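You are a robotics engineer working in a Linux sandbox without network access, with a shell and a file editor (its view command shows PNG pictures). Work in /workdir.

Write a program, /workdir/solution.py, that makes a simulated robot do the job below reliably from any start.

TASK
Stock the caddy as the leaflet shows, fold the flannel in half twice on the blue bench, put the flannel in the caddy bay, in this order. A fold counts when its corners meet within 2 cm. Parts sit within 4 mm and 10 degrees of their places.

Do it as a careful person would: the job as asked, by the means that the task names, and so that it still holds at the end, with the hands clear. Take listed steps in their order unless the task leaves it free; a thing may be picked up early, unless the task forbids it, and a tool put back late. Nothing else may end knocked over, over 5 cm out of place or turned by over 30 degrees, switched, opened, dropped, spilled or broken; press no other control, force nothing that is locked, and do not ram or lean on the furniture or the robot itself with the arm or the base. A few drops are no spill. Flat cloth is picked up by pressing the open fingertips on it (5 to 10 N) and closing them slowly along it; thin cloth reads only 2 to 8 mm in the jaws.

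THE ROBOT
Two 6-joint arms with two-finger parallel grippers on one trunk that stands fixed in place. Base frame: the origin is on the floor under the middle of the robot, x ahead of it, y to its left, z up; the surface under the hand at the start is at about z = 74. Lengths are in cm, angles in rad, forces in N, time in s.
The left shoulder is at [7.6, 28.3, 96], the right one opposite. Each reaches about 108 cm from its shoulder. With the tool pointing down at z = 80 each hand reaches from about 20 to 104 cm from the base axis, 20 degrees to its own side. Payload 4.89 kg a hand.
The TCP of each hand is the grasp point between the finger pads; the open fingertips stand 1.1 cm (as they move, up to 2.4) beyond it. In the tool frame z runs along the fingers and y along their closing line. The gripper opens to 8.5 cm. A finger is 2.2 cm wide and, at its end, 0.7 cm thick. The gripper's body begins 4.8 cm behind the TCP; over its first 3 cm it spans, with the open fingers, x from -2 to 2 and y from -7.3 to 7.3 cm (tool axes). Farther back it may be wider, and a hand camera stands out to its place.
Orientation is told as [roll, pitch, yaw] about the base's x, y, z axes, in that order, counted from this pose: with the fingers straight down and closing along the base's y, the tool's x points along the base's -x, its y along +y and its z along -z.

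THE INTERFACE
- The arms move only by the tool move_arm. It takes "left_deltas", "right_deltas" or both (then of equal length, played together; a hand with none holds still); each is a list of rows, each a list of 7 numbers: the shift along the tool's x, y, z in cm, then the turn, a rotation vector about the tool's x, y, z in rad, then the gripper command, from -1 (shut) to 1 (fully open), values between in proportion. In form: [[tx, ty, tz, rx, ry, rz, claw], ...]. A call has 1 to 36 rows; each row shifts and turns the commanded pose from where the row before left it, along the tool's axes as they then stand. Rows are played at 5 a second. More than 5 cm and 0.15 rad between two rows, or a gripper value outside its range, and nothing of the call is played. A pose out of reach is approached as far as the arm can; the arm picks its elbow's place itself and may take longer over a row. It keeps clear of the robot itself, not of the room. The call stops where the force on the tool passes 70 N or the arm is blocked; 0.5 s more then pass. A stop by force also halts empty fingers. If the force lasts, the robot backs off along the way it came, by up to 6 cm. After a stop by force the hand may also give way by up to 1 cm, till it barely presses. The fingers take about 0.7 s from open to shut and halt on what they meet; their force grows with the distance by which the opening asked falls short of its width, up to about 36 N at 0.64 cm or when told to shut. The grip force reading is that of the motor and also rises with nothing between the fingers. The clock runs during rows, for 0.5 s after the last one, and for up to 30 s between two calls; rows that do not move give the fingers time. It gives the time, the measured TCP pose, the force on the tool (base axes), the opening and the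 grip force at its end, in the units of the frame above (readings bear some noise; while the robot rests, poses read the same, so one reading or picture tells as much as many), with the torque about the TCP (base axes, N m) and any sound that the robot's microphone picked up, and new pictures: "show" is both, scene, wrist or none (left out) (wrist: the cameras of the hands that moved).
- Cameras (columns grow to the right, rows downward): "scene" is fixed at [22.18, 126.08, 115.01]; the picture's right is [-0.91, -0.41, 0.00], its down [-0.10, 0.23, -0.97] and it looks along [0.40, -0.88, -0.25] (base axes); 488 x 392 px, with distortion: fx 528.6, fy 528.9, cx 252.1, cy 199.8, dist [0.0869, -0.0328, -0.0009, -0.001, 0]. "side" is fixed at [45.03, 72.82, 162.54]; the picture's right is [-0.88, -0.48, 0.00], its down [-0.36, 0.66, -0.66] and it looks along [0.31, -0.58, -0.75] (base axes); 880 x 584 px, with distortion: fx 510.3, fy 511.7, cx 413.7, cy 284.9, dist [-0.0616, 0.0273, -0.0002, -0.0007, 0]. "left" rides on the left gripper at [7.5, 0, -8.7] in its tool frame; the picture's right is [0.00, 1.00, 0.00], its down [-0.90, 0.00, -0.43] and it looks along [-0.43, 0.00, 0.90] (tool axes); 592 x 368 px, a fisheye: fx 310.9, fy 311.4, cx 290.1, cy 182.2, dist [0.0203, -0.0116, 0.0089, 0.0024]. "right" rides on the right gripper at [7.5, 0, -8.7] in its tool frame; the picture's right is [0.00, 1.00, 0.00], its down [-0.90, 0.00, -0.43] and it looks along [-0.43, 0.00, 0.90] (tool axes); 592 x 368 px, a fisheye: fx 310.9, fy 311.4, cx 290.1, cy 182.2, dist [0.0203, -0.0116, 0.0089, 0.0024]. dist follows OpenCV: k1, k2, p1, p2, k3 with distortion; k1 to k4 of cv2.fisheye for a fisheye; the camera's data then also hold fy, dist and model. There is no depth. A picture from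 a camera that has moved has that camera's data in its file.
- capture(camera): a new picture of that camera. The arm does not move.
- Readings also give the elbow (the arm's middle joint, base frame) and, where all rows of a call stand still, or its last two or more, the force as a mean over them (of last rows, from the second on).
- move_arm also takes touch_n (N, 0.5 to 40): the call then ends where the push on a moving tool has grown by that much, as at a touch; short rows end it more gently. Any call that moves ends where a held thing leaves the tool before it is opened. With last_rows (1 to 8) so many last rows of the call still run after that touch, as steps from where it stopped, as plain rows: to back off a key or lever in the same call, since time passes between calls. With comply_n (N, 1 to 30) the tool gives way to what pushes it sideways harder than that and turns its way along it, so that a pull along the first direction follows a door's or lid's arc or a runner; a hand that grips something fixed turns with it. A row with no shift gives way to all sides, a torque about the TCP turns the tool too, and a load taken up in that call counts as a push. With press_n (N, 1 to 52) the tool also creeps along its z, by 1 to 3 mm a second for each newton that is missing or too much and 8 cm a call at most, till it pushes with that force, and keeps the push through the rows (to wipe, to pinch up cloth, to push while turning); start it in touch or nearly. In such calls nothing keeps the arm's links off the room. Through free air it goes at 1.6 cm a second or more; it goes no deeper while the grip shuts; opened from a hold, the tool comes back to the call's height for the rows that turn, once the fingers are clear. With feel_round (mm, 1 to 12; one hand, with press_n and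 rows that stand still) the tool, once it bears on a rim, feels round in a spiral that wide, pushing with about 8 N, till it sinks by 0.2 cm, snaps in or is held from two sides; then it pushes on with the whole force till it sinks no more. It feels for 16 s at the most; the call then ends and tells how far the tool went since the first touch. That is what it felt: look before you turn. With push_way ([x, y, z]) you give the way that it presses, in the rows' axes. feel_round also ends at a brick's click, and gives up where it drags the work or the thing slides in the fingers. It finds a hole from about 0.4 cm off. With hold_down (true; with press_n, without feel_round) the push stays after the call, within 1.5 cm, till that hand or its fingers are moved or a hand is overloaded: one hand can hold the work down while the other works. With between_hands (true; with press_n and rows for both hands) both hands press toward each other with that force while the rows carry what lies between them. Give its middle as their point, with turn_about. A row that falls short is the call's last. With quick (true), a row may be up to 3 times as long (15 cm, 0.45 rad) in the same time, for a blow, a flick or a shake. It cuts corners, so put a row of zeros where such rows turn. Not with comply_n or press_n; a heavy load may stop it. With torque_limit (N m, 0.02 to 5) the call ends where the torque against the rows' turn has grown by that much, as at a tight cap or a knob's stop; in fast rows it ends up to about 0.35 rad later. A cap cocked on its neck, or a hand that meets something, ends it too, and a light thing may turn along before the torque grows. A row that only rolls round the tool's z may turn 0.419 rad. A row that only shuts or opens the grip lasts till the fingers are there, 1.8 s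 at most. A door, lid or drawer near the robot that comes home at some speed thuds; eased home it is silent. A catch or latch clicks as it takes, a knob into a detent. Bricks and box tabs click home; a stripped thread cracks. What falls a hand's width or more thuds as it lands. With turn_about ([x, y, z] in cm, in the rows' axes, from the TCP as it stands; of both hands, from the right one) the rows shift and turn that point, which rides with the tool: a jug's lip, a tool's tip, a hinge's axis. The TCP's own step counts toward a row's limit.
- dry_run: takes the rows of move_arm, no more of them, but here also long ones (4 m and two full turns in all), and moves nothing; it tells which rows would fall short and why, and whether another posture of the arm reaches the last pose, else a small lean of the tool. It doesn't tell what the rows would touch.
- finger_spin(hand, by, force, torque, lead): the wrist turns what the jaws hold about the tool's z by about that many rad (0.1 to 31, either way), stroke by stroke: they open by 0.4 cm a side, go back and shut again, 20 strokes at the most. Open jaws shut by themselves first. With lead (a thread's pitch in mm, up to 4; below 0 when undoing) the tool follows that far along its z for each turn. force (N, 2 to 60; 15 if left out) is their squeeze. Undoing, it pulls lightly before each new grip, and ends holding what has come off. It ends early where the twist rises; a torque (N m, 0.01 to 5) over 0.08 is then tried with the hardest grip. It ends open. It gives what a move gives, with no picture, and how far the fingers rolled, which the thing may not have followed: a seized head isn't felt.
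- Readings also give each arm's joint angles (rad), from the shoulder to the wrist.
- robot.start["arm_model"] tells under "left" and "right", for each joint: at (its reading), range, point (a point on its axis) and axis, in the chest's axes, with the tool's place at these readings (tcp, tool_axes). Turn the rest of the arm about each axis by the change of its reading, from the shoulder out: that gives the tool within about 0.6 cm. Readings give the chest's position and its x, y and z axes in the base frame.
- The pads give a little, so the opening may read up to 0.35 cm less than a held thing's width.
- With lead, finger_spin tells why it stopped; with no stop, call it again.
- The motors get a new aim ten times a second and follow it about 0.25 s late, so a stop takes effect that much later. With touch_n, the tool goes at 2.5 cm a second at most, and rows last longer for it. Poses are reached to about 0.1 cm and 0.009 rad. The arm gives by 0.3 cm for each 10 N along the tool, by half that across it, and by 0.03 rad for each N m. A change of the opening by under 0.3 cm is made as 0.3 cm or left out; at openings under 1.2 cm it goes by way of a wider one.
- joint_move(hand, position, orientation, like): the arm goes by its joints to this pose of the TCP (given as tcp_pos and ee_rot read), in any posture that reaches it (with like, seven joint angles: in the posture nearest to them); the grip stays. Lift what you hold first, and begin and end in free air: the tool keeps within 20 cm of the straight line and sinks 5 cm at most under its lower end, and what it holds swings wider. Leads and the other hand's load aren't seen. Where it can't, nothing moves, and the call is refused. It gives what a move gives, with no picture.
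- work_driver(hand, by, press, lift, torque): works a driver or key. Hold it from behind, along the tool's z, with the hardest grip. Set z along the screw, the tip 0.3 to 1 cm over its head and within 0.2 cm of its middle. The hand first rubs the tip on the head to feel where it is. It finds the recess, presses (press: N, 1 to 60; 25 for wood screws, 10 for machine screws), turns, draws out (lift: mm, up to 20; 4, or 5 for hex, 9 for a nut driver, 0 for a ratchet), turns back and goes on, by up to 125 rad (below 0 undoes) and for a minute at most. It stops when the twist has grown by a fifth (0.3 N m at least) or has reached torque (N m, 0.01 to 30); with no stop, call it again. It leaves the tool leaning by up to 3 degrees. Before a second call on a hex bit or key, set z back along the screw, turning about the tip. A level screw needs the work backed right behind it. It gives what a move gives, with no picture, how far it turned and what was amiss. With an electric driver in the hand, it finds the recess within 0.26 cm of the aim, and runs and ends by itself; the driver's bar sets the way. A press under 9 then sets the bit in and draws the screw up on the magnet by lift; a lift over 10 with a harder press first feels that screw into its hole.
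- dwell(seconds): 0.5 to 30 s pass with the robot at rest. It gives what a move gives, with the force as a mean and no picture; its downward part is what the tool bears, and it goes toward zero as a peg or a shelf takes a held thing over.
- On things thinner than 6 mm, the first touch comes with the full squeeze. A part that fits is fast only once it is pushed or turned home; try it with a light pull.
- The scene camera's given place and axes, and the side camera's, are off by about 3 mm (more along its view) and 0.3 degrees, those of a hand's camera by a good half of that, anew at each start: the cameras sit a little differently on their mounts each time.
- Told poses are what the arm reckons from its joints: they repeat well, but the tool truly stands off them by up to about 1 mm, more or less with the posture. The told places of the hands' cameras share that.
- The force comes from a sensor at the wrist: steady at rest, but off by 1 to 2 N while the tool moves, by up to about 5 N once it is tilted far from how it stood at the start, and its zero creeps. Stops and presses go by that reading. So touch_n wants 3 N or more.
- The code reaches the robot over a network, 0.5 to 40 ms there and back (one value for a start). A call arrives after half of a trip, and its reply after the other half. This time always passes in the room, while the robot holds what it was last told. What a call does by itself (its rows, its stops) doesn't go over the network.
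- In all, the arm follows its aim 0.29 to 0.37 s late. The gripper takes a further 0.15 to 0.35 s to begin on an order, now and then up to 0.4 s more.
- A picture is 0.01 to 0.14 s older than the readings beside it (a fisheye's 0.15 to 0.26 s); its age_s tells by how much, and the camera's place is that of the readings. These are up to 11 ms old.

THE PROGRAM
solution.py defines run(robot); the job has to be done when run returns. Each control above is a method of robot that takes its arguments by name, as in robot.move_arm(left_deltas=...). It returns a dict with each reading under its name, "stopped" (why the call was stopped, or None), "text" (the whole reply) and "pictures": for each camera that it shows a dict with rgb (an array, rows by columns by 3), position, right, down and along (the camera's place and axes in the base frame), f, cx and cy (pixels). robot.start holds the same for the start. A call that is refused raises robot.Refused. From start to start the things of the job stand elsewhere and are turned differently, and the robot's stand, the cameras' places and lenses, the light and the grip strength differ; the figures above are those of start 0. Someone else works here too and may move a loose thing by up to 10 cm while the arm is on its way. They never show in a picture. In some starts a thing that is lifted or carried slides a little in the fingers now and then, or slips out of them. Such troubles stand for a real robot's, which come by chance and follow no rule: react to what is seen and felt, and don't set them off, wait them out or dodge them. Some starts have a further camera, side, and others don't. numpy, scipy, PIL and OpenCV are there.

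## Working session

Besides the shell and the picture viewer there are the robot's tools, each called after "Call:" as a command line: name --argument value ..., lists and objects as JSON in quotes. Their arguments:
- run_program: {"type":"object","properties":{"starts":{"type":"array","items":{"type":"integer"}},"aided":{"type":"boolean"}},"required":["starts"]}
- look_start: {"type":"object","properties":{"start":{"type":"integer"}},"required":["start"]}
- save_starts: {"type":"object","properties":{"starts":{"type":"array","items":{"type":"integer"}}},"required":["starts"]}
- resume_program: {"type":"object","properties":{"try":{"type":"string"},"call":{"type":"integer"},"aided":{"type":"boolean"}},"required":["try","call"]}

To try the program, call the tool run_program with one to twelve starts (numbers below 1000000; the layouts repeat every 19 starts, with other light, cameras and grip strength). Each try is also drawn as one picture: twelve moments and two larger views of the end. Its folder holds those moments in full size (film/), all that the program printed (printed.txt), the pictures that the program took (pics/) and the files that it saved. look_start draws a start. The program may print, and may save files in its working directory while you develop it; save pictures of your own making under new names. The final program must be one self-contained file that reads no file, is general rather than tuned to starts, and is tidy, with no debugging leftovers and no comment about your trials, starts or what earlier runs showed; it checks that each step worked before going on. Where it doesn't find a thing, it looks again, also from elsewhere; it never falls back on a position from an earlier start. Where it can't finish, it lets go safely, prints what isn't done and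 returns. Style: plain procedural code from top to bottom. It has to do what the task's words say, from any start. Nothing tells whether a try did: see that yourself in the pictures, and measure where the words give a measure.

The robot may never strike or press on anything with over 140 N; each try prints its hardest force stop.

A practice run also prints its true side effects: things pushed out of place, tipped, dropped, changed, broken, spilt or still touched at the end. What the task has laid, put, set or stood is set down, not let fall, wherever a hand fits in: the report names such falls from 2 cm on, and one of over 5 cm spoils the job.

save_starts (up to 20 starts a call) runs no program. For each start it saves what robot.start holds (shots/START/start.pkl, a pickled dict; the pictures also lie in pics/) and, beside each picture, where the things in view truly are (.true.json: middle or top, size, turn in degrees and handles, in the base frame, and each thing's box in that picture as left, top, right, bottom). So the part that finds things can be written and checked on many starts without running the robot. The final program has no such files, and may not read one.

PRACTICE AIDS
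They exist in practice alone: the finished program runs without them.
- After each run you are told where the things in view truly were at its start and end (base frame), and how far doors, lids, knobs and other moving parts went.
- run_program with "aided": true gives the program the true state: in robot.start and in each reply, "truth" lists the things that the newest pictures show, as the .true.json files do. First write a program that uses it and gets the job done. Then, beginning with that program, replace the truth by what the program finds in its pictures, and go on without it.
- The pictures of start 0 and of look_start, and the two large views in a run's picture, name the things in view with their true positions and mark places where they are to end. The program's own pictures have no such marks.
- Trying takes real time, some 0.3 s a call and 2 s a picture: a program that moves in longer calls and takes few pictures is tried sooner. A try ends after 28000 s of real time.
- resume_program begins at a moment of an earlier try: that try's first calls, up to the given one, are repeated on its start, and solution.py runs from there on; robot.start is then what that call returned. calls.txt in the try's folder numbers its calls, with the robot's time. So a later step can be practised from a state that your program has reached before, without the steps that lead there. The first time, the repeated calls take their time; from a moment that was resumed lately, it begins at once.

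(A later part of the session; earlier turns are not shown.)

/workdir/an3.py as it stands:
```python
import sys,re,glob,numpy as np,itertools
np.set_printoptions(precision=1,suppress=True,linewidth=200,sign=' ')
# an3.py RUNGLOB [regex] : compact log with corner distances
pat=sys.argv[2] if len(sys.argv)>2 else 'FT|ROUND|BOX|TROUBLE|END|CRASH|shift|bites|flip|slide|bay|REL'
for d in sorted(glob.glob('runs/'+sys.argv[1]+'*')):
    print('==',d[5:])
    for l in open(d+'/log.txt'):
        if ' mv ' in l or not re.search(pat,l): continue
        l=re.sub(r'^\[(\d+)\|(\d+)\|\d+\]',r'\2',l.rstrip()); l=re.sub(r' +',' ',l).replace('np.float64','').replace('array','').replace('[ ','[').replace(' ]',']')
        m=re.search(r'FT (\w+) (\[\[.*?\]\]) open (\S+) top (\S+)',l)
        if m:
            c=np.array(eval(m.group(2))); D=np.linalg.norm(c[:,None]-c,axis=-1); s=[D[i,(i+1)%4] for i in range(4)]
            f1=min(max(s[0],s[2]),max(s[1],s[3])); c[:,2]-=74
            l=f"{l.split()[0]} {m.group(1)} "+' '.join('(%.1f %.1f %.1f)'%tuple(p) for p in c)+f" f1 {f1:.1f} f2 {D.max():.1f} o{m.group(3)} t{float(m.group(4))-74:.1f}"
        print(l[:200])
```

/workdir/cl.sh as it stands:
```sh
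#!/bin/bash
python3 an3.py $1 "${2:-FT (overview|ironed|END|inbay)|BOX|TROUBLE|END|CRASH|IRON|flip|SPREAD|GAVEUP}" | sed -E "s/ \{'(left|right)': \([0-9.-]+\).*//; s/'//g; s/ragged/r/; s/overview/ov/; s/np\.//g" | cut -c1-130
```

```bash
cd /workdir; cp -r src src_old10; ./cl.sh '044_start7[34]' "FT (overview|ironed|END|swept)|BOX|TROUBLE|CRASH|IRON|flip|SPREAD|GAVEUP|PLAN|TURNED"
```

```text
== 044_start73
241 ov (93.8 23.1 3.9) (93.1 14.1 0.1) (93.6 5.9 3.0) (81.4 21.3 0.1) f1 13.1 f2 19.9 o0.22 t6.4
241 BOX 0 [89.25 13.69 0.04 14.36 16.57] r 2.43 [0.23 2.43 1.16 2.01] False
241 SPREAD None
299 ov (58.1 -17.8 0.1) (59.2 -19.2 1.3) (65.0 9.6 0.6) (58.9 -2.7 1.5) f1 13.8 f2 29.4 o0.38 t2.5
299 BOX 0 [62.17 -2.8 0.23 13.67 31.22] r 2.95 [4.51 0.68 2.6 0.23] False
299 SPREAD ((21.4), False, ([4.]))
310 TURNED True
318 swept (71.3 -14.5 0.7) (71.2 -14.0 0.1) (66.2 18.6 0.7) (66.4 10.8 0.3) f1 7.8 f2 33.5 o0.47 t2.6
326 ov (71.3 -14.5 0.7) (71.2 -14.0 0.1) (66.2 18.6 0.7) (66.4 10.8 0.3) f1 7.8 f2 33.5 o0.46 t2.6
326 BOX 0 [62.29 1.3 0.16 13.21 33.33] r 1.04 [2.55 0.25 0.17 0.12] False
326 SPREAD ((25.7), True_, ([4., 4.]))
337 TURNED True
345 swept (57.7 -16.3 0.3) (59.0 -16.0 1.1) (56.6 16.3 0.1) (66.6 -0.8 0.1) f1 19.8 f2 32.6 o0.45 t4.7
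353 ov (57.7 -16.3 0.3) (59.0 -16.0 1.1) (56.8 16.3 0.8) (66.6 -0.8 0.1) f1 19.7 f2 32.6 o0.45 t4.7
353 BOX 0 [64.74 0.06 0.04 14.35 31.97] r 1.21 [-0.17 -0.49 2.15 0.05] False
353 SPREAD ((24.6), True_, ([4. , 4.1]))
364 TURNED False
373 ov (59.2 -16.2 0.2) (60.3 -15.9 1.5) (60.4 16.2 0.7) (69.8 -1.7 0.1) f1 20.2 f2 32.4 o0.45 t4.5
373 BOX 0 [67.35 -0.4 -0.02 14.25 32.09] r 0.67 [-0.19 0. 2.27 0.12] False
373 SPREAD None
414 ov (78.2 -15.3 0.6) (60.2 -15.1 0.1) (59.7 14.9 0.1) (74.2 16.3 0.1) f1 18.0 f2 35.4 o0.67 t2.5
414 BOX 0 [67.6 0.53 0.04 19.78 32.21] r 0.63 [0.87 0.02 1.39 0.13] False
414 SPREAD ((25.4), True_, ([4., 4.]))
425 TURNED True
433 swept (58.5 -16.4 0.1) (86.9 -16.2 0.1) (87.1 16.7 0.5) (59.1 15.7 1.4) f1 28.4 f2 43.7 o0.97 t1.4
438 ov (58.5 -16.4 0.1) (86.9 -16.2 0.1) (87.1 16.7 0.5) (59.1 15.7 1.4) f1 28.4 f2 43.7 o0.97 t1.4
438 BOX 0 [72.89 0.26 0.01 28.8 32.94] r 0.22 [0.62 0.24 0.11 0.54] False
438 PLAN 0.5068173460030959 [-0.36 0.54 0.11 0.02] [-1. -0.01 0.01 -1.]
449 ov (93.9 -11.8 0.1) (95.8 15.0 0.1) (67.0 21.0 0.2) (62.3 -5.8 1.4) f1 27.2 f2 42.4 o0.88 t3.1
449 BOX 0 [79.07 4.4 -0.15 31.46 26.94] r 0.71 [-0.39 0.79 0.65 0.39] False
449 SPREAD ((19.4), True_, ([4., 4.]))
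460 TURNED True
468 swept (55.8 -11.6 2.8) (55.5 12.7 2.1) (85.3 16.2 0.4) (85.6 -13.0 0.1) f1 29.2 f2 40.6 o0.89 t2.8
473 ov (55.8 -12.2 3.0) (56.7 13.6 1.2) (85.3 16.2 0.5) (85.6 -13.0 0.1) f1 29.2 f2 41.0 o0.89 t3.0
473 BOX 0 [71.02 1.22 0.02 29.37 28.81] r 0.66 [-0.57 -1.16 0.15 0.43] False
473 SPREAD ((21.1), True_, ([4., 4.]))
484 TURNED True
492 swept (86.2 -14.1 0.1) (85.1 14.6 0.1) (53.4 12.1 1.3) (56.4 -13.2 1.9) f1 28.7 f2 42.0 o0.89 t2.1
497 ov (86.2 -14.1 0.1) (85.1 14.6 0.1) (57.5 13.3 2.6) (56.5 -13.6 2.6) f1 28.7 f2 40.2 o0.9 t2.7
497 BOX 0 [71. 0.13 0.03 29.44 29.24] r 0.66 [-0.68 -0.8 0.78 0.24] False
497 SPREAD None
541 ov (61.4 -18.7 0.9) (70.3 -4.2 0.1) (61.4 12.3 1.7) (61.4 -6.5 0.1) f1 18.8 f2 31.0 o0.32 t3.7
541 BOX 0 [61.37 -0.6 0.01 9.09 34.5] r 3.36 [0.88 2.49 2.79 1.31] False
541 SPREAD None
567 ov (84.8 4.8 0.1) (62.1 19.0 0.1) (66.8 0.4 0.1) (63.5 -19.7 1.9) f1 26.8 f2 38.8 o0.69 t3.5
567 BOX 0 [64.07 0.71 -0.68 27.8 31.95] r 6.84 [1.31 12.99 0.5 0.5] False
567 SPREAD ((24.3), True_, ([4., 4.]))
578 TURNED True
586 swept (57.6 16.3 0.8) (84.2 11.1 1.7) (81.3 -15.1 0.8) (52.5 -11.9 0.7) f1 28.7 f2 39.3 o0.9 t2.2
591 ov (57.6 16.3 0.9) (84.2 11.1 1.7) (81.3 -15.0 0.7) (52.6 -12.5 -0.2) f1 28.8 f2 39.5 o0.9 t1.7
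591 BOX 0 [69.67 -0.72 -0.14 28.55 30.11] r 1.68 [-0.02 -0.28 0.98 -0.29] False
591 SPREAD ((21.9), True_, ([4., 4.]))
602 TURNED True
610 swept (87.9 14.9 0.1) (60.2 13.5 0.1) (58.9 -17.7 1.3) (86.5 -15.3 2.2) f1 27.7 f2 43.6 o0.96 t2.2
615 ov (87.9 14.9 0.1) (60.2 13.5 0.1) (58.9 -17.7 1.3) (86.5 -15.3 2.2) f1 27.7 f2 43.6 o0.96 t2.2
615 BOX 0 [73.39 -1.43 -0.01 29.06 32.71] r 0.42 [0.93 0.45 0.34 0.65] False
618 IRON left [58.85 15.06] 0.9 0.11
623 ironed (87.9 14.9 0.1) (60.2 13.5 0.1) (58.9 -17.7 1.3) (86.5 -15.3 2.2) f1 27.7 f2 43.6 o0.96 t2.2
626 ov (87.9 14.9 0.1) (60.2 13.5 0.1) (58.9 -17.7 1.3) (86.5 -15.3 2.2) f1 27.7 f2 43.6 o0.96 t2.2
626 BOX 0 [73.47 -1.36 -0. 29.13 32.79] r 0.51 [0.95 0.56 0.4 0.95] False
626 PLAN 0.8346583574627924 [-0.04 0.95 0.4 0.35] [-1. 0. -0. -1.]
637 ov (95.5 -9.3 0.1) (93.0 17.8 0.1) (61.7 18.0 1.3) (63.8 -9.5 2.2) f1 27.6 f2 43.5 o0.96 t2.2
637 BOX 0 [78.57 4.52 0.04 33.13 28.45] r 0.35 [0.44 0.89 1.21 0.33] False
648 ov (65.4 -13.0 0.1) (92.4 -9.5 0.1) (91.6 21.1 1.6) (64.3 16.4 2.2) f1 27.7 f2 43.0 o0.9 t2.3
648 BOX 0 [79.22 4.3 0.07 28.26 31.85] r 0.82 [0.86 -0.22 0.34 1.22] False
659 ov (51.6 -16.1 -1.0) (78.7 -14.7 0.1) (79.7 16.7 1.6) (52.9 10.6 1.0) f1 27.5 f2 43.3 o0.89 t2.2
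659 BOX 0 [66.54 0.27 0. 28.12 32.42] r 1.22 [1.55 -0.02 0.32 1.23] True
659 flip draw 0 pitch -0.3
682 ov (80.0 -16.3 0.9) (78.7 -14.8 0.1) (79.5 16.8 1.3) (79.4 11.1 0.4) f1 5.8 f2 33.1 o0.48 t2.5
682 BOX 1 [73.38 0.38 -0.01 13.87 32.81] r 0.32 [0.41 0.45 0.59 -0.06] False
685 IRON left [80.68 16.75] 1.0 0.23
690 ironed (80.0 -16.3 0.9) (78.7 -14.8 0.1) (79.7 16.9 1.1) (79.2 11.0 0.3) f1 6.0 f2 33.2 o0.48 t2.4
693 ov (80.0 -16.3 0.9) (78.7 -14.8 0.1) (79.7 16.9 1.1) (79.2 11.0 0.3) f1 6.0 f2 33.2 o0.48 t2.4
693 BOX 1 [73.36 0.4 -0.02 13.85 32.86] r 0.37 [0.38 0.42 0.54 -0.11] False
704 ov (58.4 -7.2 1.0) (59.9 -5.9 0.1) (91.4 -5.8 1.3) (85.6 -5.5 0.3) f1 5.9 f2 33.0 o0.48 t2.2
704 BOX 1 [74.68 0.34 0.03 32.82 14.01] r 0.34 [0.31 0.26 0.11 -0.14] False
715 ov (52.0 -7.1 0.3) (54.3 -6.4 -1.3) (85.3 -6.6 1.1) (79.4 -6.1 0.3) f1 6.0 f2 33.3 o0.49 t2.2
715 BOX 1 [68.6 0.11 -0. 33.07 14.11] r 0.32 [0.28 -0.12 0.37 -0.24] True
715 flip draw 0 pitch -0.2
738 ov (86.3 -6.3 0.1) (84.6 -5.1 1.7) (85.3 -7.0 0.4) (79.5 -6.9 0.7) f1 5.8 f2 6.9 o0.27 t2.7
738 BOX 2 [78.07 0.52 -0.04 16.52 14.53] r 0.23 [0.15 0.19 0.34 0.78] False
749 ov (57.8 -1.4 0.1) (59.8 -1.0 1.7) (57.9 -0.2 0.4) (61.8 4.0 0.5) f1 5.7 f2 6.7 o0.27 t2.8
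749 BOX 2 [68.83 0.54 -0.76 15.13 16.33] r 0.32 [0.48 0.84 0.25 0.28] False
760 ov (51.6 -1.7 -0.2) (53.4 -1.4 1.6) (51.7 -0.6 0.1) (55.7 3.6 0.6) f1 5.8 f2 6.7 o0.26 t2.7
760 BOX 2 [62.53 0.06 0.78 16.4 15.14] r 0.71 [0.64 0.31 0.53 0.15] False
805 END (73.6 -35.4 0.7) (74.9 -35.8 2.0) (74.2 -34.4 0.8) (80.6 -35.1 1.2) f1 6.5 f2 7.0 o0.26 t2.8
== 044_start74
42 TROUBLE the jar is not where it was
290 ov (95.5 37.2 1.6) (92.8 27.5 0.1) (96.1 17.4 1.4) (80.2 33.2 0.1) f1 15.9 f2 22.5 o0.26 t5.8
290 BOX 0 [90.19 24.73 0.27 18.02 17.89] r 5.17 [0.23 3.55 -0.94 3.59] False
290 SPREAD None
350 ov (63.2 17.9 0.1) (61.6 -2.0 2.4) (60.4 -17.3 0.2) (74.6 -4.0 1.6) f1 20.1 f2 35.3 o0.34 t4.2
350 BOX 0 [62.1 3.41 0.61 13.39 25.74] r 4.57 [5.02 -6.62 -1.87 -0.94] False
350 SPREAD None
376 ov (78.6 12.3 0.1) (56.4 23.5 1.6) (78.8 0.8 1.5) (62.3 -16.4 0.6) f1 24.9 f2 40.3 o0.52 t3.4
376 BOX 0 [68.18 3.05 0.09 17.3 35.79] r 4.27 [-3.44 -0.6 4.41 8.59] False
376 SPREAD ((19.6), False, ([4.]))
387 TURNED True
395 swept (55.5 -15.5 0.7) (53.8 6.8 2.2) (85.1 -1.2 0.4) (89.0 -13.3 0.3) f1 22.4 f2 40.6 o0.75 t2.2
400 ov (55.8 -15.7 0.7) (53.6 7.0 2.4) (85.1 -1.2 0.4) (89.0 -13.3 0.3) f1 22.9 f2 40.9 o0.75 t2.4
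400 BOX 0 [72.59 -3.56 0.05 31.59 22.5] r 1.36 [-1.17 -0.78 0.47 0.44] False
400 SPREAD ((23.5), False, ([4.]))
412 TURNED True
420 swept (82.0 13.7 0.1) (53.4 16.5 -0.5) (61.8 -13.8 0.2) (75.5 -19.2 0.2) f1 28.7 f2 42.0 o0.82 t1.6
428 ov (82.0 13.7 0.1) (53.4 16.5 -0.5) (61.8 -13.8 0.2) (75.5 -19.2 0.2) f1 28.7 f2 42.0 o0.82 t1.6
428 BOX 0 [66.97 -0.68 -0.18 24.93 33.03] r 2.07 [0.29 0.34 0.49 0.28] False
428 SPREAD ((25.7), True_, ([4., 4.]))
439 TURNED True
447 swept (58.0 16.9 1.1) (86.5 14.3 1.0) (83.8 -18.4 0.8) (54.6 -16.0 0.1) f1 29.3 f2 44.0 o0.98 t1.4
452 ov (58.0 16.9 1.1) (86.5 14.3 1.0) (83.8 -18.4 0.8) (54.7 -15.7 0.1) f1 29.2 f2 43.7 o0.98 t1.4
452 BOX 0 [71.13 -1.02 -0.09 28.96 33.42] r 0.27 [-0.2 -0.27 0.16 0.2] False
452 PLAN 0.45796385415473684 [-0.87 0.2 0.16 -0.8] [-1. 0.09 -0.09 -1.]
463 ov (95.0 25.9 1.0) (92.8 8.5 1.2) (66.5 -5.3 0.6) (62.5 20.4 0.1) f1 26.0 f2 42.3 o0.69 t3.2
463 BOX 0 [78.04 10.31 0.18 27.04 25.67] r 3.97 [0.39 -0.4 -1.17 4.63] False
463 SPREAD ((25.6), True_, ([4., 4.]))
475 TURNED False
481 ov (58.9 16.0 1.1) (87.3 16.0 1.0) (87.7 -17.0 0.8) (58.6 -16.1 0.1) f1 29.1 f2 43.8 o0.98 t1.4
481 BOX 0 [73.46 -0.61 -0. 28.81 33.22] r 0.21 [-0.14 0.5 0.23 0.09] False
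481 PLAN 0.42287438498529645 [0.09 0.5 -0.14 0.23] [1. -0. -0. -1.]
492 ov (53.0 16.9 -1.8) (80.8 16.4 1.0) (81.0 -16.4 0.8) (54.3 -15.5 -2.6) f1 27.9 f2 43.6 o0.93 t1.4
492 BOX 0 [67.17 0.03 -0.02 28.18 33.18] r 0.31 [0.41 1.41 0.21 0.05] True
492 flip draw 0 pitch -0.3
515 ov (81.1 16.5 0.6) (80.6 16.6 0.1) (80.6 -16.7 0.2) (79.7 -15.0 2.1) f1 2.7 f2 33.3 o0.49 t2.1
515 BOX 1 [74.45 -0.2 -0.02 14.27 33.41] r 0.18 [0.13 0.26 0.59 0.57] False
526 ov (58.2 6.4 0.5) (58.2 6.0 0.1) (91.4 6.6 0.2) (89.7 5.5 2.1) f1 2.8 f2 33.2 o0.5 t2.1
526 BOX 1 [75.12 -0.45 0.01 33.58 14.26] r 0.35 [0.23 0.11 0.73 -0.09] False
537 ov (52.3 7.0 0.1) (52.6 6.5 -1.0) (85.5 6.7 0.2) (83.8 5.7 2.1) f1 2.7 f2 33.2 o0.49 t2.1
537 BOX 1 [69.11 -0.08 0. 33.48 14.34] r 0.46 [0.11 -0.62 0.64 -0.04] True
537 flip draw 0 pitch -0.2
560 ov (85.4 8.4 0.7) (86.0 6.9 0.9) (85.0 6.5 0.2) (83.5 5.7 0.5) f1 1.7 f2 3.3 o0.27 t2.3
560 BOX 2 [78.4 -0.03 0.07 16.76 15.24] r 0.27 [0.63 0.33 0.49 0.84] False
571 ov (57.6 -0.1 0.5) (58.4 1.2 0.9) (59.4 0.9 0.1) (61.0 0.3 0.5) f1 1.8 f2 3.4 o0.27 t2.3
571 BOX 2 [69.28 -0.58 0.78 15.55 16.42] r 0.26 [0.27 0.69 1.13 0.28] False
582 ov (51.1 0.2 0.3) (51.8 1.5 0.8) (52.9 1.2 0.0) (54.4 0.6 0.5) f1 1.7 f2 3.3 o0.27 t2.3
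582 BOX 2 [62.65 -0.07 -0.78 16.54 15.58] r 0.78 [1.09 -0.2 0.2 0.66] False
625 END (73.3 -24.8 1.2) (74.8 -24.6 1.8) (74.7 -24.9 0.6) (75.9 -26.4 1.1) f1 2.0 f2 3.1 o0.26 t2.6
```

```bash
cd /workdir; for s in 73 74 75 76 83 86 88 89; do tail -1 runs/044_start$s/log.txt | cut -c1-30; done; ls -la --time-style=full-iso runs/044_start73/film.png runs/044_start76/film.png; ./cl.sh '044_start7[56]' "FT (overview|ironed|END)|BOX [12]|TROUBLE|CRASH|IRON|flip|SPREAD|GAVEUP|PLAN|TURNED"; ./cl.sh '044_start8*' "FT (overview|ironed|END)|TROUBLE|CRASH|IRON|flip|SPREAD|GAVEUP|PLAN|TURNED"
```

```text
[1578|805|5026] FT END [[73.6,
[1120|625|2988] FT END [[73.3,
[906|558|2177] FT END [[73.5, 
[790|476|1802] FT END [[78.4, 
[1162|651|3089] FT END [[78.2,
[1286|707|3592] FT END [[84.4,
[1268|717|3244] FT END [[83.7,
[878|524|2138] FT END [[83.3, 
-rw-r--r-- 1 agent agent 1012044 1970-01-01 00:00:00.000000000 +0000 runs/044_start73/film.png
-rw-r--r-- 1 agent agent 1019922 1970-01-01 00:00:00.000000000 +0000 runs/044_start76/film.png
== 044_start75
67 TROUBLE the brush is not where it was
133 TROUBLE the eraser slipped out of the fingers
290 ov (94.4 39.1 3.5) (96.0 29.0 0.1) (97.1 19.9 2.8) (85.7 33.5 0.1) f1 10.9 f2 19.4 o0.3 t5.9
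290 SPREAD None
312 TROUBLE the flannel slipped out of the fingers
319 ov (80.6 0.2 0.1) (68.5 -8.5 1.1) (65.4 8.9 0.1) (72.7 17.5 0.1) f1 14.9 f2 26.4 o0.5 t3.6
319 SPREAD ((20.6), False, ([4.]))
330 TURNED True
346 ov (62.7 -14.4 2.0) (73.0 -17.0 0.1) (80.6 14.2 0.1) (61.4 7.0 0.2) f1 20.5 f2 33.8 o0.73 t2.2
346 SPREAD ((25.6), True_, ([4., 4.]))
357 TURNED True
370 ov (87.0 -16.6 1.9) (60.5 -16.3 1.6) (57.9 15.8 1.0) (85.6 15.2 0.1) f1 27.7 f2 43.6 o0.98 t1.9
373 IRON right [58.79 -17.28] 1.1 0.16
378 ironed (84.7 -19.2 1.9) (57.7 -19.2 1.5) (55.8 13.6 1.0) (84.9 14.1 0.1) f1 29.1 f2 43.7 o0.99 t1.9
381 IRON left [87.26 16.51] 0.9 0.16
386 ironed (84.7 -19.2 1.9) (57.7 -19.2 1.5) (55.8 13.6 1.0) (85.0 14.0 0.1) f1 29.2 f2 43.7 o0.99 t1.9
389 ov (84.7 -19.2 1.9) (57.7 -19.2 1.5) (55.8 13.6 1.0) (85.0 14.0 0.1) f1 29.2 f2 43.7 o0.99 t1.9
389 PLAN 0.5403353792577255 [-0.56 0.38 0.01 0.5] [-1. -0.01 -0.01 1.]
400 ov (95.5 14.3 1.9) (95.2 -12.7 1.5) (62.4 -14.0 1.0) (62.8 15.0 0.1) f1 29.0 f2 43.6 o0.98 t1.9
411 ov (65.3 16.5 1.9) (92.2 16.2 1.5) (93.1 -16.7 1.0) (63.9 -15.0 0.1) f1 29.3 f2 43.3 o0.95 t1.9
422 ov (52.0 16.0 0.0) (79.8 16.1 1.5) (81.2 -16.7 1.0) (53.9 -15.6 -2.3) f1 27.8 f2 43.9 o0.97 t1.5
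422 flip draw 0 pitch -0.3
445 ov (81.3 16.6 1.3) (80.0 16.3 1.3) (81.4 -16.6 0.5) (80.9 -16.0 1.8) f1 1.5 f2 33.2 o0.51 t2.0
445 BOX 1 [74.45 0.07 0.01 14.7 33.4] r 0.19 [0.33 0.33 0.05 0.42] False
456 ov (58.5 7.1 1.3) (58.8 5.9 1.3) (91.8 6.8 0.5) (91.2 6.3 1.8) f1 1.5 f2 33.3 o0.5 t2.1
456 BOX 1 [75.08 -0.1 -0.01 33.46 14.48] r 0.25 [0.47 0.41 0.17 -0.05] False
467 ov (52.4 7.1 -0.8) (52.7 6.1 -0.6) (85.6 7.0 0.5) (85.0 6.5 1.8) f1 1.5 f2 33.2 o0.51 t1.8
467 BOX 1 [68.92 -0.03 0. 33.5 14.57] r 0.26 [0.25 -0.57 0.32 0.04] True
467 flip draw 0 pitch -0.2
490 ov (85.6 7.3 1.2) (85.0 7.0 1.2) (85.5 7.1 0.1) (85.2 7.1 0.9) f1 0.9 f2 1.2 o0.27 t1.7
490 BOX 2 [77.36 -0.08 0.02 16.89 14.79] r 0.16 [0.18 0.38 0.19 0.34] False
501 ov (57.4 1.0 1.2) (57.9 0.6 1.2) (57.5 1.0 0.1) (57.7 0.8 0.9) f1 0.8 f2 1.2 o0.27 t1.6
501 BOX 2 [68.57 -0.1 0.76 14.71 16.94] r 0.11 [0.4 0.31 0.33 0.11] False
512 ov (51.2 0.7 0.7) (51.8 0.4 0.8) (51.6 0.8 -0.4) (51.6 0.6 0.5) f1 0.9 f2 1.3 o0.27 t1.5
512 BOX 2 [62.51 0.01 -0.77 16.98 14.82] r 0.67 [0.36 -0.44 0.12 0.28] False
558 END (73.5 -25.2 1.6) (73.5 -25.8 1.6) (73.6 -24.6 0.8) (73.7 -25.1 1.4) f1 0.8 f2 1.4 o0.25 t2.9
== 044_start76
261 ov (97.4 22.6 0.4) (95.0 13.3 0.1) (95.9 4.3 2.1) (80.1 21.1 0.1) f1 17.4 f2 23.1 o0.28 t5.9
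261 SPREAD None
288 ov (82.8 -10.3 0.1) (64.6 -19.2 0.1) (77.4 11.1 0.1) (70.9 18.5 0.1) f1 20.3 f2 38.2 o0.57 t2.5
288 SPREAD ((24.0), True_, ([4., 4.]))
299 TURNED True
312 ov (60.0 -15.8 0.9) (88.6 -17.6 0.1) (91.4 15.5 0.1) (62.9 15.5 1.3) f1 28.7 f2 44.3 o0.97 t1.3
312 PLAN 0.5428260613930738 [-1.51 0.64 0.18 0.1] [-1. 0.08 -0.08 -1.]
323 ov (66.8 14.3 0.9) (67.8 -14.1 0.1) (100.9 -13.7 0.1) (98.8 14.6 1.3) f1 28.4 f2 44.1 o0.97 t1.3
334 ov (97.1 17.8 0.9) (68.8 14.9 0.1) (71.2 -17.7 0.1) (99.7 -13.0 1.3) f1 28.9 f2 44.0 o0.95 t1.9
345 ov (86.2 16.8 0.9) (58.8 15.8 -1.5) (58.0 -16.7 -1.5) (85.9 -15.5 1.3) f1 28.1 f2 43.9 o0.95 t1.3
345 flip draw 0 pitch -0.2
368 ov (86.5 16.8 0.7) (85.2 16.1 1.7) (86.2 -16.4 1.2) (86.2 -15.9 0.9) f1 1.8 f2 33.2 o0.52 t1.7
368 BOX 1 [79.26 0.18 -0. 14.51 33.49] r 0.16 [0.15 0.34 0.34 0.03] False
379 ov (96.6 -7.0 0.6) (95.9 -5.8 1.5) (63.1 -6.9 1.0) (63.7 -7.2 0.9) f1 1.7 f2 33.5 o0.5 t1.8
379 BOX 1 [79.97 0.07 0.01 33.53 14.6] r 0.18 [0.17 0.42 0.29 0.16] False
390 ov (90.5 -7.0 0.6) (89.8 -5.9 1.5) (57.2 -7.0 -0.5) (57.6 -7.2 -0.3) f1 1.6 f2 33.3 o0.49 t1.5
390 BOX 1 [73.93 0.03 0. 33.57 14.64] r 0.21 [0.1 -0.08 0.17 0.31] True
390 flip draw 0 pitch 0.0
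413 ov (90.2 -7.0 0.4) (90.2 -6.4 0.8) (90.7 -7.8 0.5) (89.9 -8.1 0.5) f1 0.9 f2 1.8 o0.27 t1.9
413 BOX 2 [82.76 -0.11 -0.06 16.77 15.26] r 0.36 [0.32 0.22 0.88 0.19] False
424 ov (63.1 -1.0 0.3) (63.4 -1.3 0.4) (62.2 -0.8 0.2) (62.5 0.0 0.2) f1 0.9 f2 1.6 o0.28 t1.8
424 BOX 2 [73.56 0.44 -0.76 15.26 16.96] r 0.21 [0.32 0.43 0.08 0.68] False
435 ov (57.3 -1.2 0.0) (57.6 -1.5 0.1) (56.4 -1.0 -0.2) (56.8 -0.2 -0.1) f1 0.9 f2 1.5 o0.28 t1.8
435 BOX 2 [67.72 0.06 -0.79 15.22 16.92] r 0.94 [0.27 -0.44 0.11 0.66] False
476 END (78.4 -35.6 0.8) (78.5 -36.2 0.9) (78.1 -35.0 0.9) (78.9 -34.8 0.9) f1 0.8 f2 1.5 o0.27 t2.2
== 044_start83
41 TROUBLE the jar is not where it was
251 ov (97.9 24.9 0.1) (88.8 18.2 0.1) (84.1 8.6 2.6) (79.4 24.9 0.1) f1 17.1 f2 21.5 o0.31 t6.3
251 SPREAD None
273 TROUBLE the flannel slipped out of the fingers
283 ov (76.3 17.1 2.3) (69.1 20.0 0.2) (71.4 21.0 0.1) (76.1 25.9 0.1) f1 8.0 f2 9.2 o0.18 t6.7
283 SPREAD None
286 TROUBLE the flannel is not where it was
293 ov (76.3 17.1 2.3) (69.1 20.0 0.2) (71.4 21.0 0.1) (76.1 25.9 0.1) f1 8.0 f2 9.2 o0.18 t6.7
293 SPREAD None
320 ov (65.0 20.6 2.3) (83.9 -0.3 1.3) (67.5 -21.8 0.1) (85.8 1.0 0.1) f1 28.7 f2 42.5 o0.54 t2.5
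320 SPREAD ((21.2), True_, ([4., 4.]))
328 TROUBLE the flannel slipped out of the fingers
342 ov (76.4 -3.9 0.1) (72.5 19.8 0.6) (76.1 -1.8 0.1) (73.3 -19.4 1.8) f1 21.9 f2 39.2 o0.44 t4.6
342 SPREAD ((21.1), False, ([4.]))
353 TURNED True
366 ov (89.7 6.2 0.1) (62.8 17.6 0.2) (67.3 -6.0 0.3) (71.3 -19.0 0.1) f1 29.2 f2 37.6 o0.75 t2.3
366 SPREAD ((20.9), True_, ([4., 4.]))
377 TURNED True
390 ov (61.7 -14.3 0.8) (62.3 12.5 1.9) (93.0 17.2 0.1) (93.8 -10.9 2.1) f1 28.2 f2 44.4 o0.98 t2.1
390 PLAN 0.5887363349581015 [-0.6 0.71 0.32 0.07] [-1. -0.07 0.07 -1.]
401 ov (96.2 -18.4 0.8) (70.7 -10.2 1.9) (69.5 16.3 0.1) (97.4 12.5 2.1) f1 28.2 f2 43.8 o0.86 t2.4
401 SPREAD ((24.1), True_, ([4., 4.]))
412 TURNED True
425 ov (62.2 -15.8 0.4) (89.4 -10.9 0.1) (86.9 20.9 0.1) (58.9 15.6 -1.2) f1 28.5 f2 44.2 o0.98 t1.6
428 IRON right [91.59 -12.31] 1.3 0.17
433 ironed (62.2 -15.8 0.4) (89.5 -11.0 0.1) (86.9 20.9 0.1) (58.9 15.6 -1.2) f1 28.5 f2 44.2 o0.98 t1.6
436 ov (62.2 -15.8 0.4) (89.5 -11.0 0.1) (86.9 20.9 0.1) (58.9 15.6 -1.2) f1 28.5 f2 44.2 o0.98 t1.6
436 PLAN 1.1533162370742303 [-0.45 1.16 0.55 0.27] [-0.99 -0.13 0.13 -0.99]
447 ov (100.0 -15.3 0.1) (98.1 3.6 0.1) (73.7 16.8 0.2) (67.2 -10.3 0.5) f1 27.9 f2 41.5 o0.76 t2.4
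447 SPREAD ((20.4), True_, ([4., 4.]))
458 TURNED False
464 ov (97.7 -16.0 0.1) (96.3 11.5 0.1) (64.7 13.5 0.4) (64.9 -11.9 0.1) f1 27.5 f2 44.3 o0.97 t1.5
467 IRON right [65.04 -14.26] 1.0 0.15
472 ironed (97.2 -16.4 0.1) (96.0 11.2 0.1) (64.4 13.6 0.1) (66.0 -12.6 0.1) f1 27.6 f2 44.5 o0.98 t1.0
475 IRON left [98.22 13.08] 1.1 0.38
480 ironed (97.9 -15.8 0.1) (96.8 12.1 0.1) (64.8 14.0 0.1) (66.0 -12.1 0.1) f1 27.9 f2 44.5 o1.0 t1.0
483 ov (97.9 -15.8 0.1) (96.8 12.1 0.1) (64.8 14.0 0.1) (66.0 -12.1 0.1) f1 27.9 f2 44.5 o1.0 t1.0
483 PLAN 3.4060610322969964 [0.32 1.52 0.4 1.09] [1. -0.02 -0.02 -1.]
494 ov (90.6 -14.8 0.1) (89.0 12.7 0.1) (57.2 14.4 -0.6) (59.3 -11.5 -0.2) f1 27.5 f2 44.4 o0.97 t0.9
494 flip draw 1 pitch -0.1
517 ov (89.6 -15.2 0.1) (88.3 12.5 0.1) (89.7 14.2 0.3) (88.4 -12.4 2.0) f1 3.6 f2 29.4 o0.49 t2.0
520 IRON right [90.06 -15.19] 1.5 0.26
525 ironed (90.1 -15.5 0.1) (88.3 12.5 0.1) (89.7 14.2 0.3) (90.1 -14.2 1.9) f1 2.2 f2 29.7 o0.52 t1.9
528 ov (90.1 -15.5 0.1) (88.3 12.5 0.1) (89.7 14.2 0.3) (90.1 -14.2 1.9) f1 2.2 f2 29.7 o0.52 t1.9
539 ov (94.1 7.7 0.1) (66.3 6.9 0.1) (64.6 8.4 0.3) (92.7 7.7 1.9) f1 2.3 f2 29.5 o0.51 t1.9
550 ov (86.8 8.2 0.1) (59.1 7.3 -1.6) (57.7 8.2 -1.1) (85.4 8.1 2.0) f1 2.4 f2 29.1 o0.5 t2.0
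550 flip draw 0 pitch -0.2
573 ov (90.1 8.1 0.1) (88.8 6.8 2.2) (90.9 7.7 1.5) (89.9 8.1 1.2) f1 2.4 f2 2.8 o0.26 t2.2
576 IRON left [91.64 7.64] 1.1 0.53
581 ironed (90.1 8.2 0.1) (90.2 7.7 2.1) (91.0 7.9 1.1) (90.1 8.1 0.8) f1 1.3 f2 2.1 o0.26 t2.1
584 ov (90.1 8.2 0.1) (90.2 7.7 2.1) (91.0 7.9 1.1) (90.1 8.1 0.8) f1 1.3 f2 2.1 o0.26 t2.1
595 ov (63.1 -1.6 0.1) (63.2 -1.4 2.0) (62.4 -0.9 1.0) (63.1 -1.6 0.7) f1 1.4 f2 1.9 o0.26 t2.2
606 ov (56.9 -1.2 -0.4) (56.9 -1.0 1.9) (56.2 -0.5 0.8) (56.9 -1.2 0.6) f1 1.4 f2 2.3 o0.27 t2.2
651 END (78.2 -35.8 0.6) (78.6 -36.2 2.5) (78.4 -35.2 1.7) (78.3 -35.9 1.4) f1 1.3 f2 2.0 o0.27 t2.5
== 044_start86
41 TROUBLE the jar is not where it was
273 ov (107.1 28.5 0.8) (103.4 18.8 0.1) (105.1 10.9 4.0) (92.0 23.8 0.1) f1 15.8 f2 18.8 o0.26 t6.6
273 SPREAD None
314 ov (77.7 -5.3 0.8) (70.5 -14.6 0.1) (92.9 3.9 0.4) (71.8 11.7 0.3) f1 22.5 f2 29.1 o0.6 t4.1
314 SPREAD ((16.7), False, ([3.9]))
325 TURNED True
338 ov (97.1 13.5 0.8) (93.3 -13.3 1.4) (65.1 -15.2 1.2) (71.3 8.1 0.1) f1 27.1 f2 43.0 o0.87 t3.1
338 SPREAD ((23.9), False, ([4.]))
350 TURNED False
356 ov (67.7 16.3 0.1) (95.6 13.5 1.6) (93.0 -19.0 0.1) (71.9 -10.7 0.5) f1 28.1 f2 43.4 o0.92 t2.5
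356 SPREAD ((25.2), True_, ([4., 4.]))
367 TURNED True
380 ov (87.7 21.9 0.4) (64.6 15.1 -4.2) (65.9 -16.4 0.2) (94.6 -9.9 1.0) f1 29.4 f2 44.1 o0.95 t1.3
380 SPREAD None
398 TROUBLE the flannel slipped out of the fingers
412 ov (86.3 19.4 0.3) (77.5 4.3 0.1) (80.9 -18.0 1.3) (83.5 -12.4 2.5) f1 17.5 f2 37.8 o0.46 t2.9
412 SPREAD ((25.2), True_, ([4., 4.]))
423 TURNED False
432 ov (78.1 18.0 0.1) (80.4 13.2 1.3) (82.6 -18.6 0.9) (81.6 -13.6 1.5) f1 5.5 f2 36.9 o0.5 t2.1
432 SPREAD ((23.6), True_, ([4., 4.]))
443 TURNED True
459 ov (88.3 10.5 1.2) (68.4 16.0 0.1) (66.8 -15.7 0.2) (68.6 -11.0 0.1) f1 20.7 f2 33.9 o0.57 t3.6
459 SPREAD ((20.7), False, ([4.]))
470 TURNED True
486 ov (62.9 12.6 4.2) (90.3 10.1 1.1) (78.3 -20.9 0.7) (81.2 -12.7 0.8) f1 27.7 f2 37.0 o0.64 t4.2
486 SPREAD ((24.9), True_, ([4., 4.]))
497 TURNED True
510 ov (91.7 19.8 0.1) (65.5 15.1 0.1) (66.9 -16.4 0.7) (95.9 -13.0 0.9) f1 29.2 f2 43.9 o0.97 t1.7
510 PLAN 0.4554719591674593 [-0.9 0.12 0.26 -0.15] [-0.99 -0.1 0.1 -0.99]
521 ov (77.1 18.6 1.6) (73.2 -7.0 0.1) (104.1 -14.3 0.4) (105.2 8.6 0.9) f1 25.9 f2 42.6 o0.77 t2.7
521 SPREAD ((26.0), True_, ([4. , 3.9]))
533 TURNED False
539 ov (96.4 18.4 0.1) (69.4 15.3 0.1) (68.6 -16.0 0.7) (97.6 -14.6 0.9) f1 29.0 f2 44.2 o0.98 t1.4
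542 IRON left [67.39 16.55] 1.0 0.15
547 ironed (96.4 18.4 0.1) (68.8 15.4 0.1) (68.6 -16.0 0.7) (97.6 -14.6 0.9) f1 29.0 f2 44.2 o0.98 t1.4
550 ov (96.4 18.4 0.1) (68.8 15.4 0.1) (68.6 -16.0 0.7) (97.6 -14.6 0.9) f1 29.0 f2 44.2 o0.98 t1.4
550 PLAN 0.840839548869244 [0.44 0.96 0.26 0.43] [1. 0.06 -0.06 1.]
561 ov (91.3 16.7 0.1) (64.6 15.5 -1.3) (63.1 -16.4 -2.4) (90.9 -16.1 0.9) f1 28.0 f2 43.6 o0.96 t1.2
561 flip draw 0 pitch 0.0
584 ov (91.2 16.5 0.1) (88.9 16.0 1.4) (92.0 -15.4 0.9) (90.3 -16.5 0.6) f1 2.7 f2 33.0 o0.49 t1.7
587 IRON left [90.53 16.85] 1.0 0.25
592 ironed (91.2 16.5 0.1) (89.6 16.5 1.6) (92.0 -15.4 0.9) (90.3 -16.5 0.6) f1 2.2 f2 33.0 o0.49 t1.7
595 ov (91.2 16.5 0.1) (89.6 16.5 1.6) (92.0 -15.4 0.9) (90.3 -16.5 0.6) f1 2.2 f2 33.0 o0.49 t1.7
606 ov (100.7 -7.3 0.1) (100.7 -5.7 1.5) (68.6 -7.8 1.0) (67.5 -6.2 0.6) f1 2.1 f2 33.2 o0.5 t1.8
617 ov (95.2 -7.2 0.1) (95.2 -5.5 1.6) (62.9 -7.7 0.7) (62.1 -6.1 -0.3) f1 2.3 f2 33.2 o0.51 t1.6
617 flip draw 1 pitch 0.1
640 ov (93.7 -6.7 0.1) (93.8 -5.5 1.3) (94.6 -5.7 1.3) (94.7 -2.4 0.9) f1 3.3 f2 4.5 o0.26 t3.0
651 ov (67.6 -0.4 0.1) (68.2 -1.1 1.1) (67.6 -1.9 0.8) (69.6 -3.5 1.0) f1 2.6 f2 3.8 o0.27 t2.9
662 ov (62.0 0.7 -0.1) (62.5 -0.1 1.1) (61.8 -0.8 0.8) (63.5 -2.5 0.9) f1 2.4 f2 3.7 o0.27 t2.9
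707 END (84.4 -29.8 0.6) (84.2 -30.8 1.9) (83.1 -31.0 1.6) (83.4 -32.8 1.4) f1 1.8 f2 3.3 o0.26 t3.8
== 044_start88
131 TROUBLE the eraser slipped out of the fingers
221 TROUBLE the red dauber slipped out of the fingers
328 ov (101.2 37.0 0.7) (100.4 25.5 0.2) (103.0 15.5 2.3) (86.1 30.2 0.1) f1 16.6 f2 22.5 o0.28 t6.5
328 SPREAD None
355 ov (85.0 1.4 0.5) (66.6 -16.1 0.6) (74.5 10.4 0.1) (72.5 20.4 0.3) f1 25.4 f2 37.0 o0.4 t2.8
355 SPREAD ((19.4), False, ([3.9]))
369 TURNED True
382 ov (64.8 16.8 0.1) (66.5 -9.1 1.8) (93.8 -11.4 0.1) (98.1 13.5 0.3) f1 26.0 f2 40.5 o0.87 t2.7
382 SPREAD ((20.7), False, ([4.]))
393 TURNED True
406 ov (96.1 18.3 0.1) (96.7 -11.3 0.1) (63.9 -12.0 0.8) (62.6 15.2 -0.4) f1 29.6 f2 44.2 o0.97 t1.2
406 SPREAD ((21.0), True_, ([4., 4.]))
417 TURNED True
430 ov (66.0 14.6 0.1) (66.2 -14.1 1.4) (99.2 -14.9 0.1) (99.6 13.4 0.1) f1 28.7 f2 44.4 o0.99 t1.4
430 PLAN 0.5940769394099097 [-0.76 0.7 0.37 -0.79] [-1. 0.01 0.01 1.]
442 ov (103.7 16.7 0.2) (74.7 16.4 1.5) (76.7 -16.5 0.1) (103.6 -6.9 0.1) f1 29.0 f2 42.8 o0.81 t2.7
442 SPREAD ((25.2), True_, ([4., 4.]))
453 TURNED False
459 ov (95.3 19.1 0.4) (66.5 15.8 1.6) (68.2 -15.3 1.0) (96.2 -13.9 0.1) f1 29.0 f2 43.8 o0.93 t2.0
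462 IRON right [97.11 -14.06] 0.8 0.29
467 ironed (98.2 15.9 0.3) (69.2 12.8 1.7) (71.2 -19.4 0.1) (98.4 -15.8 0.1) f1 29.2 f2 44.4 o0.97 t1.7
470 ov (98.2 15.9 0.3) (69.2 12.8 1.7) (71.2 -19.4 0.1) (98.4 -15.8 0.1) f1 29.2 f2 44.4 o0.97 t1.7
470 PLAN 1.3709133514100702 [0.25 0.33 1.1 0.07] [-0.07 1. -1. -0.07]
481 ov (106.1 4.4 0.2) (103.8 32.0 1.7) (71.8 30.1 0.1) (74.1 2.1 0.1) f1 28.1 f2 42.9 o0.92 t1.9
481 SPREAD None
508 ov (70.3 -18.0 0.1) (85.3 -0.1 1.6) (67.8 23.8 0.8) (91.4 7.6 1.2) f1 28.6 f2 41.9 o0.56 t4.3
508 SPREAD ((25.2), True_, ([4., 4.]))
519 TURNED True
532 ov (65.7 -15.7 0.2) (94.5 -13.9 1.1) (92.4 19.2 0.1) (63.8 15.8 -0.3) f1 28.9 f2 43.9 o0.98 t1.3
532 PLAN 0.4678019697521068 [-0.23 0.44 0.04 -0.45] [-1. -0.07 -0.07 1.]
543 ov (104.4 -14.2 0.1) (103.7 14.8 1.1) (72.2 15.3 0.3) (72.5 -8.2 0.1) f1 29.0 f2 43.7 o0.84 t2.7
543 SPREAD ((25.1), True_, ([4., 4.]))
555 TURNED False
561 ov (68.2 -16.0 0.1) (97.0 -14.7 1.0) (95.8 18.3 0.1) (67.5 15.5 0.1) f1 28.8 f2 44.0 o0.97 t1.4
564 IRON left [67.44 16.14] 0.8 0.14
569 ironed (67.0 -14.8 0.1) (95.8 -12.9 1.1) (93.9 20.2 0.1) (65.2 17.7 0.1) f1 28.9 f2 44.1 o0.98 t1.1
572 ov (67.0 -14.8 0.1) (95.8 -12.9 1.1) (93.9 20.2 0.1) (65.2 17.7 0.1) f1 28.9 f2 44.1 o0.98 t1.1
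572 PLAN 0.4989377498176791 [0.42 0.6 0.41 0.05] [1. 0.07 -0.07 1.]
583 ov (63.1 -16.2 -2.3) (90.8 -15.5 1.0) (91.0 17.1 0.1) (63.3 16.2 -2.0) f1 27.9 f2 43.5 o0.95 t1.0
583 flip draw 0 pitch 0.0
606 ov (91.4 -15.3 1.1) (90.2 -16.1 0.7) (91.0 16.9 0.1) (89.1 16.8 1.9) f1 2.6 f2 33.0 o0.5 t1.9
617 ov (68.5 -7.5 1.1) (67.8 -6.5 0.5) (100.9 -7.1 0.1) (100.8 -5.4 2.0) f1 2.6 f2 33.1 o0.51 t2.0
628 ov (62.6 -7.1 0.4) (62.1 -6.1 -0.5) (95.3 -6.8 0.1) (95.0 -5.1 2.0) f1 2.6 f2 33.2 o0.49 t2.0
628 flip draw 1 pitch 0.1
651 ov (95.6 -5.4 0.9) (94.1 -5.3 1.3) (93.9 -6.8 0.1) (94.3 -5.6 1.1) f1 1.6 f2 2.3 o0.27 t2.7
662 ov (68.8 -2.9 0.8) (69.6 -1.3 1.1) (68.5 -0.8 0.1) (69.3 -1.7 0.9) f1 1.6 f2 2.2 o0.28 t2.5
673 ov (62.0 -0.7 0.5) (63.0 0.6 1.0) (62.3 1.5 -0.6) (62.8 0.5 0.8) f1 1.8 f2 2.5 o0.27 t2.5
717 END (83.7 -25.0 2.5) (85.3 -25.0 2.7) (85.7 -25.0 0.6) (84.9 -25.0 2.3) f1 1.9 f2 2.8 o0.26 t3.0
== 044_start89
50 TROUBLE the jar slipped out of the fingers
134 TROUBLE the eraser is not where it was
294 ov (106.6 24.9 0.8) (100.8 16.2 0.1) (100.7 13.9 1.1) (90.9 26.4 0.1) f1 15.8 f2 15.9 o0.26 t6.2
294 SPREAD None
335 ov (86.2 -5.5 0.3) (68.1 -12.2 0.1) (86.5 10.0 0.1) (72.5 17.8 0.1) f1 19.3 f2 30.3 o0.5 t4.3
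335 SPREAD ((14.7), False, ([4.]))
347 TURNED True
360 ov (63.5 11.1 0.0) (64.1 -7.0 3.4) (92.5 2.3 1.8) (96.7 10.3 1.3) f1 18.4 f2 37.0 o0.69 t3.4
360 SPREAD ((24.3), False, ([4.]))
372 TURNED False
378 ov (67.3 -17.8 0.9) (96.4 -17.8 0.1) (96.8 15.3 0.1) (67.6 14.3 0.6) f1 29.2 f2 44.3 o0.99 t1.4
378 PLAN 0.47235667972834916 [0.33 0.04 -0.01 0.5] [1. -0.01 0.01 1.]
389 ov (63.2 -16.8 -2.2) (91.0 -16.5 0.1) (91.1 16.6 0.1) (62.9 15.7 -2.2) f1 28.3 f2 43.6 o0.93 t0.9
389 flip draw 1 pitch -0.1
412 ov (89.9 -16.0 1.8) (89.1 -17.1 0.1) (89.8 16.4 0.1) (89.3 15.9 0.6) f1 2.2 f2 33.5 o0.52 t2.0
423 ov (69.2 -7.8 1.7) (68.3 -7.2 0.1) (101.8 -6.8 0.1) (101.2 -6.3 0.6) f1 1.9 f2 33.5 o0.51 t1.9
434 ov (62.9 -7.2 1.4) (63.3 -6.6 -1.7) (95.5 -7.5 0.1) (95.0 -7.0 0.6) f1 3.2 f2 32.6 o0.5 t1.7
434 flip draw 1 pitch 0.1
457 ov (94.7 -6.7 1.2) (94.3 -5.9 1.7) (94.1 -7.6 0.1) (94.1 -7.2 0.3) f1 1.0 f2 2.3 o0.27 t1.9
468 ov (67.5 -1.4 1.3) (68.3 -1.5 1.8) (67.2 -0.4 0.1) (67.5 -0.6 0.3) f1 0.9 f2 2.3 o0.27 t1.8
479 ov (61.5 -1.4 0.7) (62.3 -1.4 1.9) (61.8 -0.4 -1.3) (62.1 -0.5 -0.8) f1 1.4 f2 3.4 o0.27 t1.9
524 END (83.3 -30.6 1.9) (83.8 -31.2 2.3) (83.8 -29.5 0.6) (83.7 -30.0 0.7) f1 0.9 f2 2.4 o0.26 t2.5
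```

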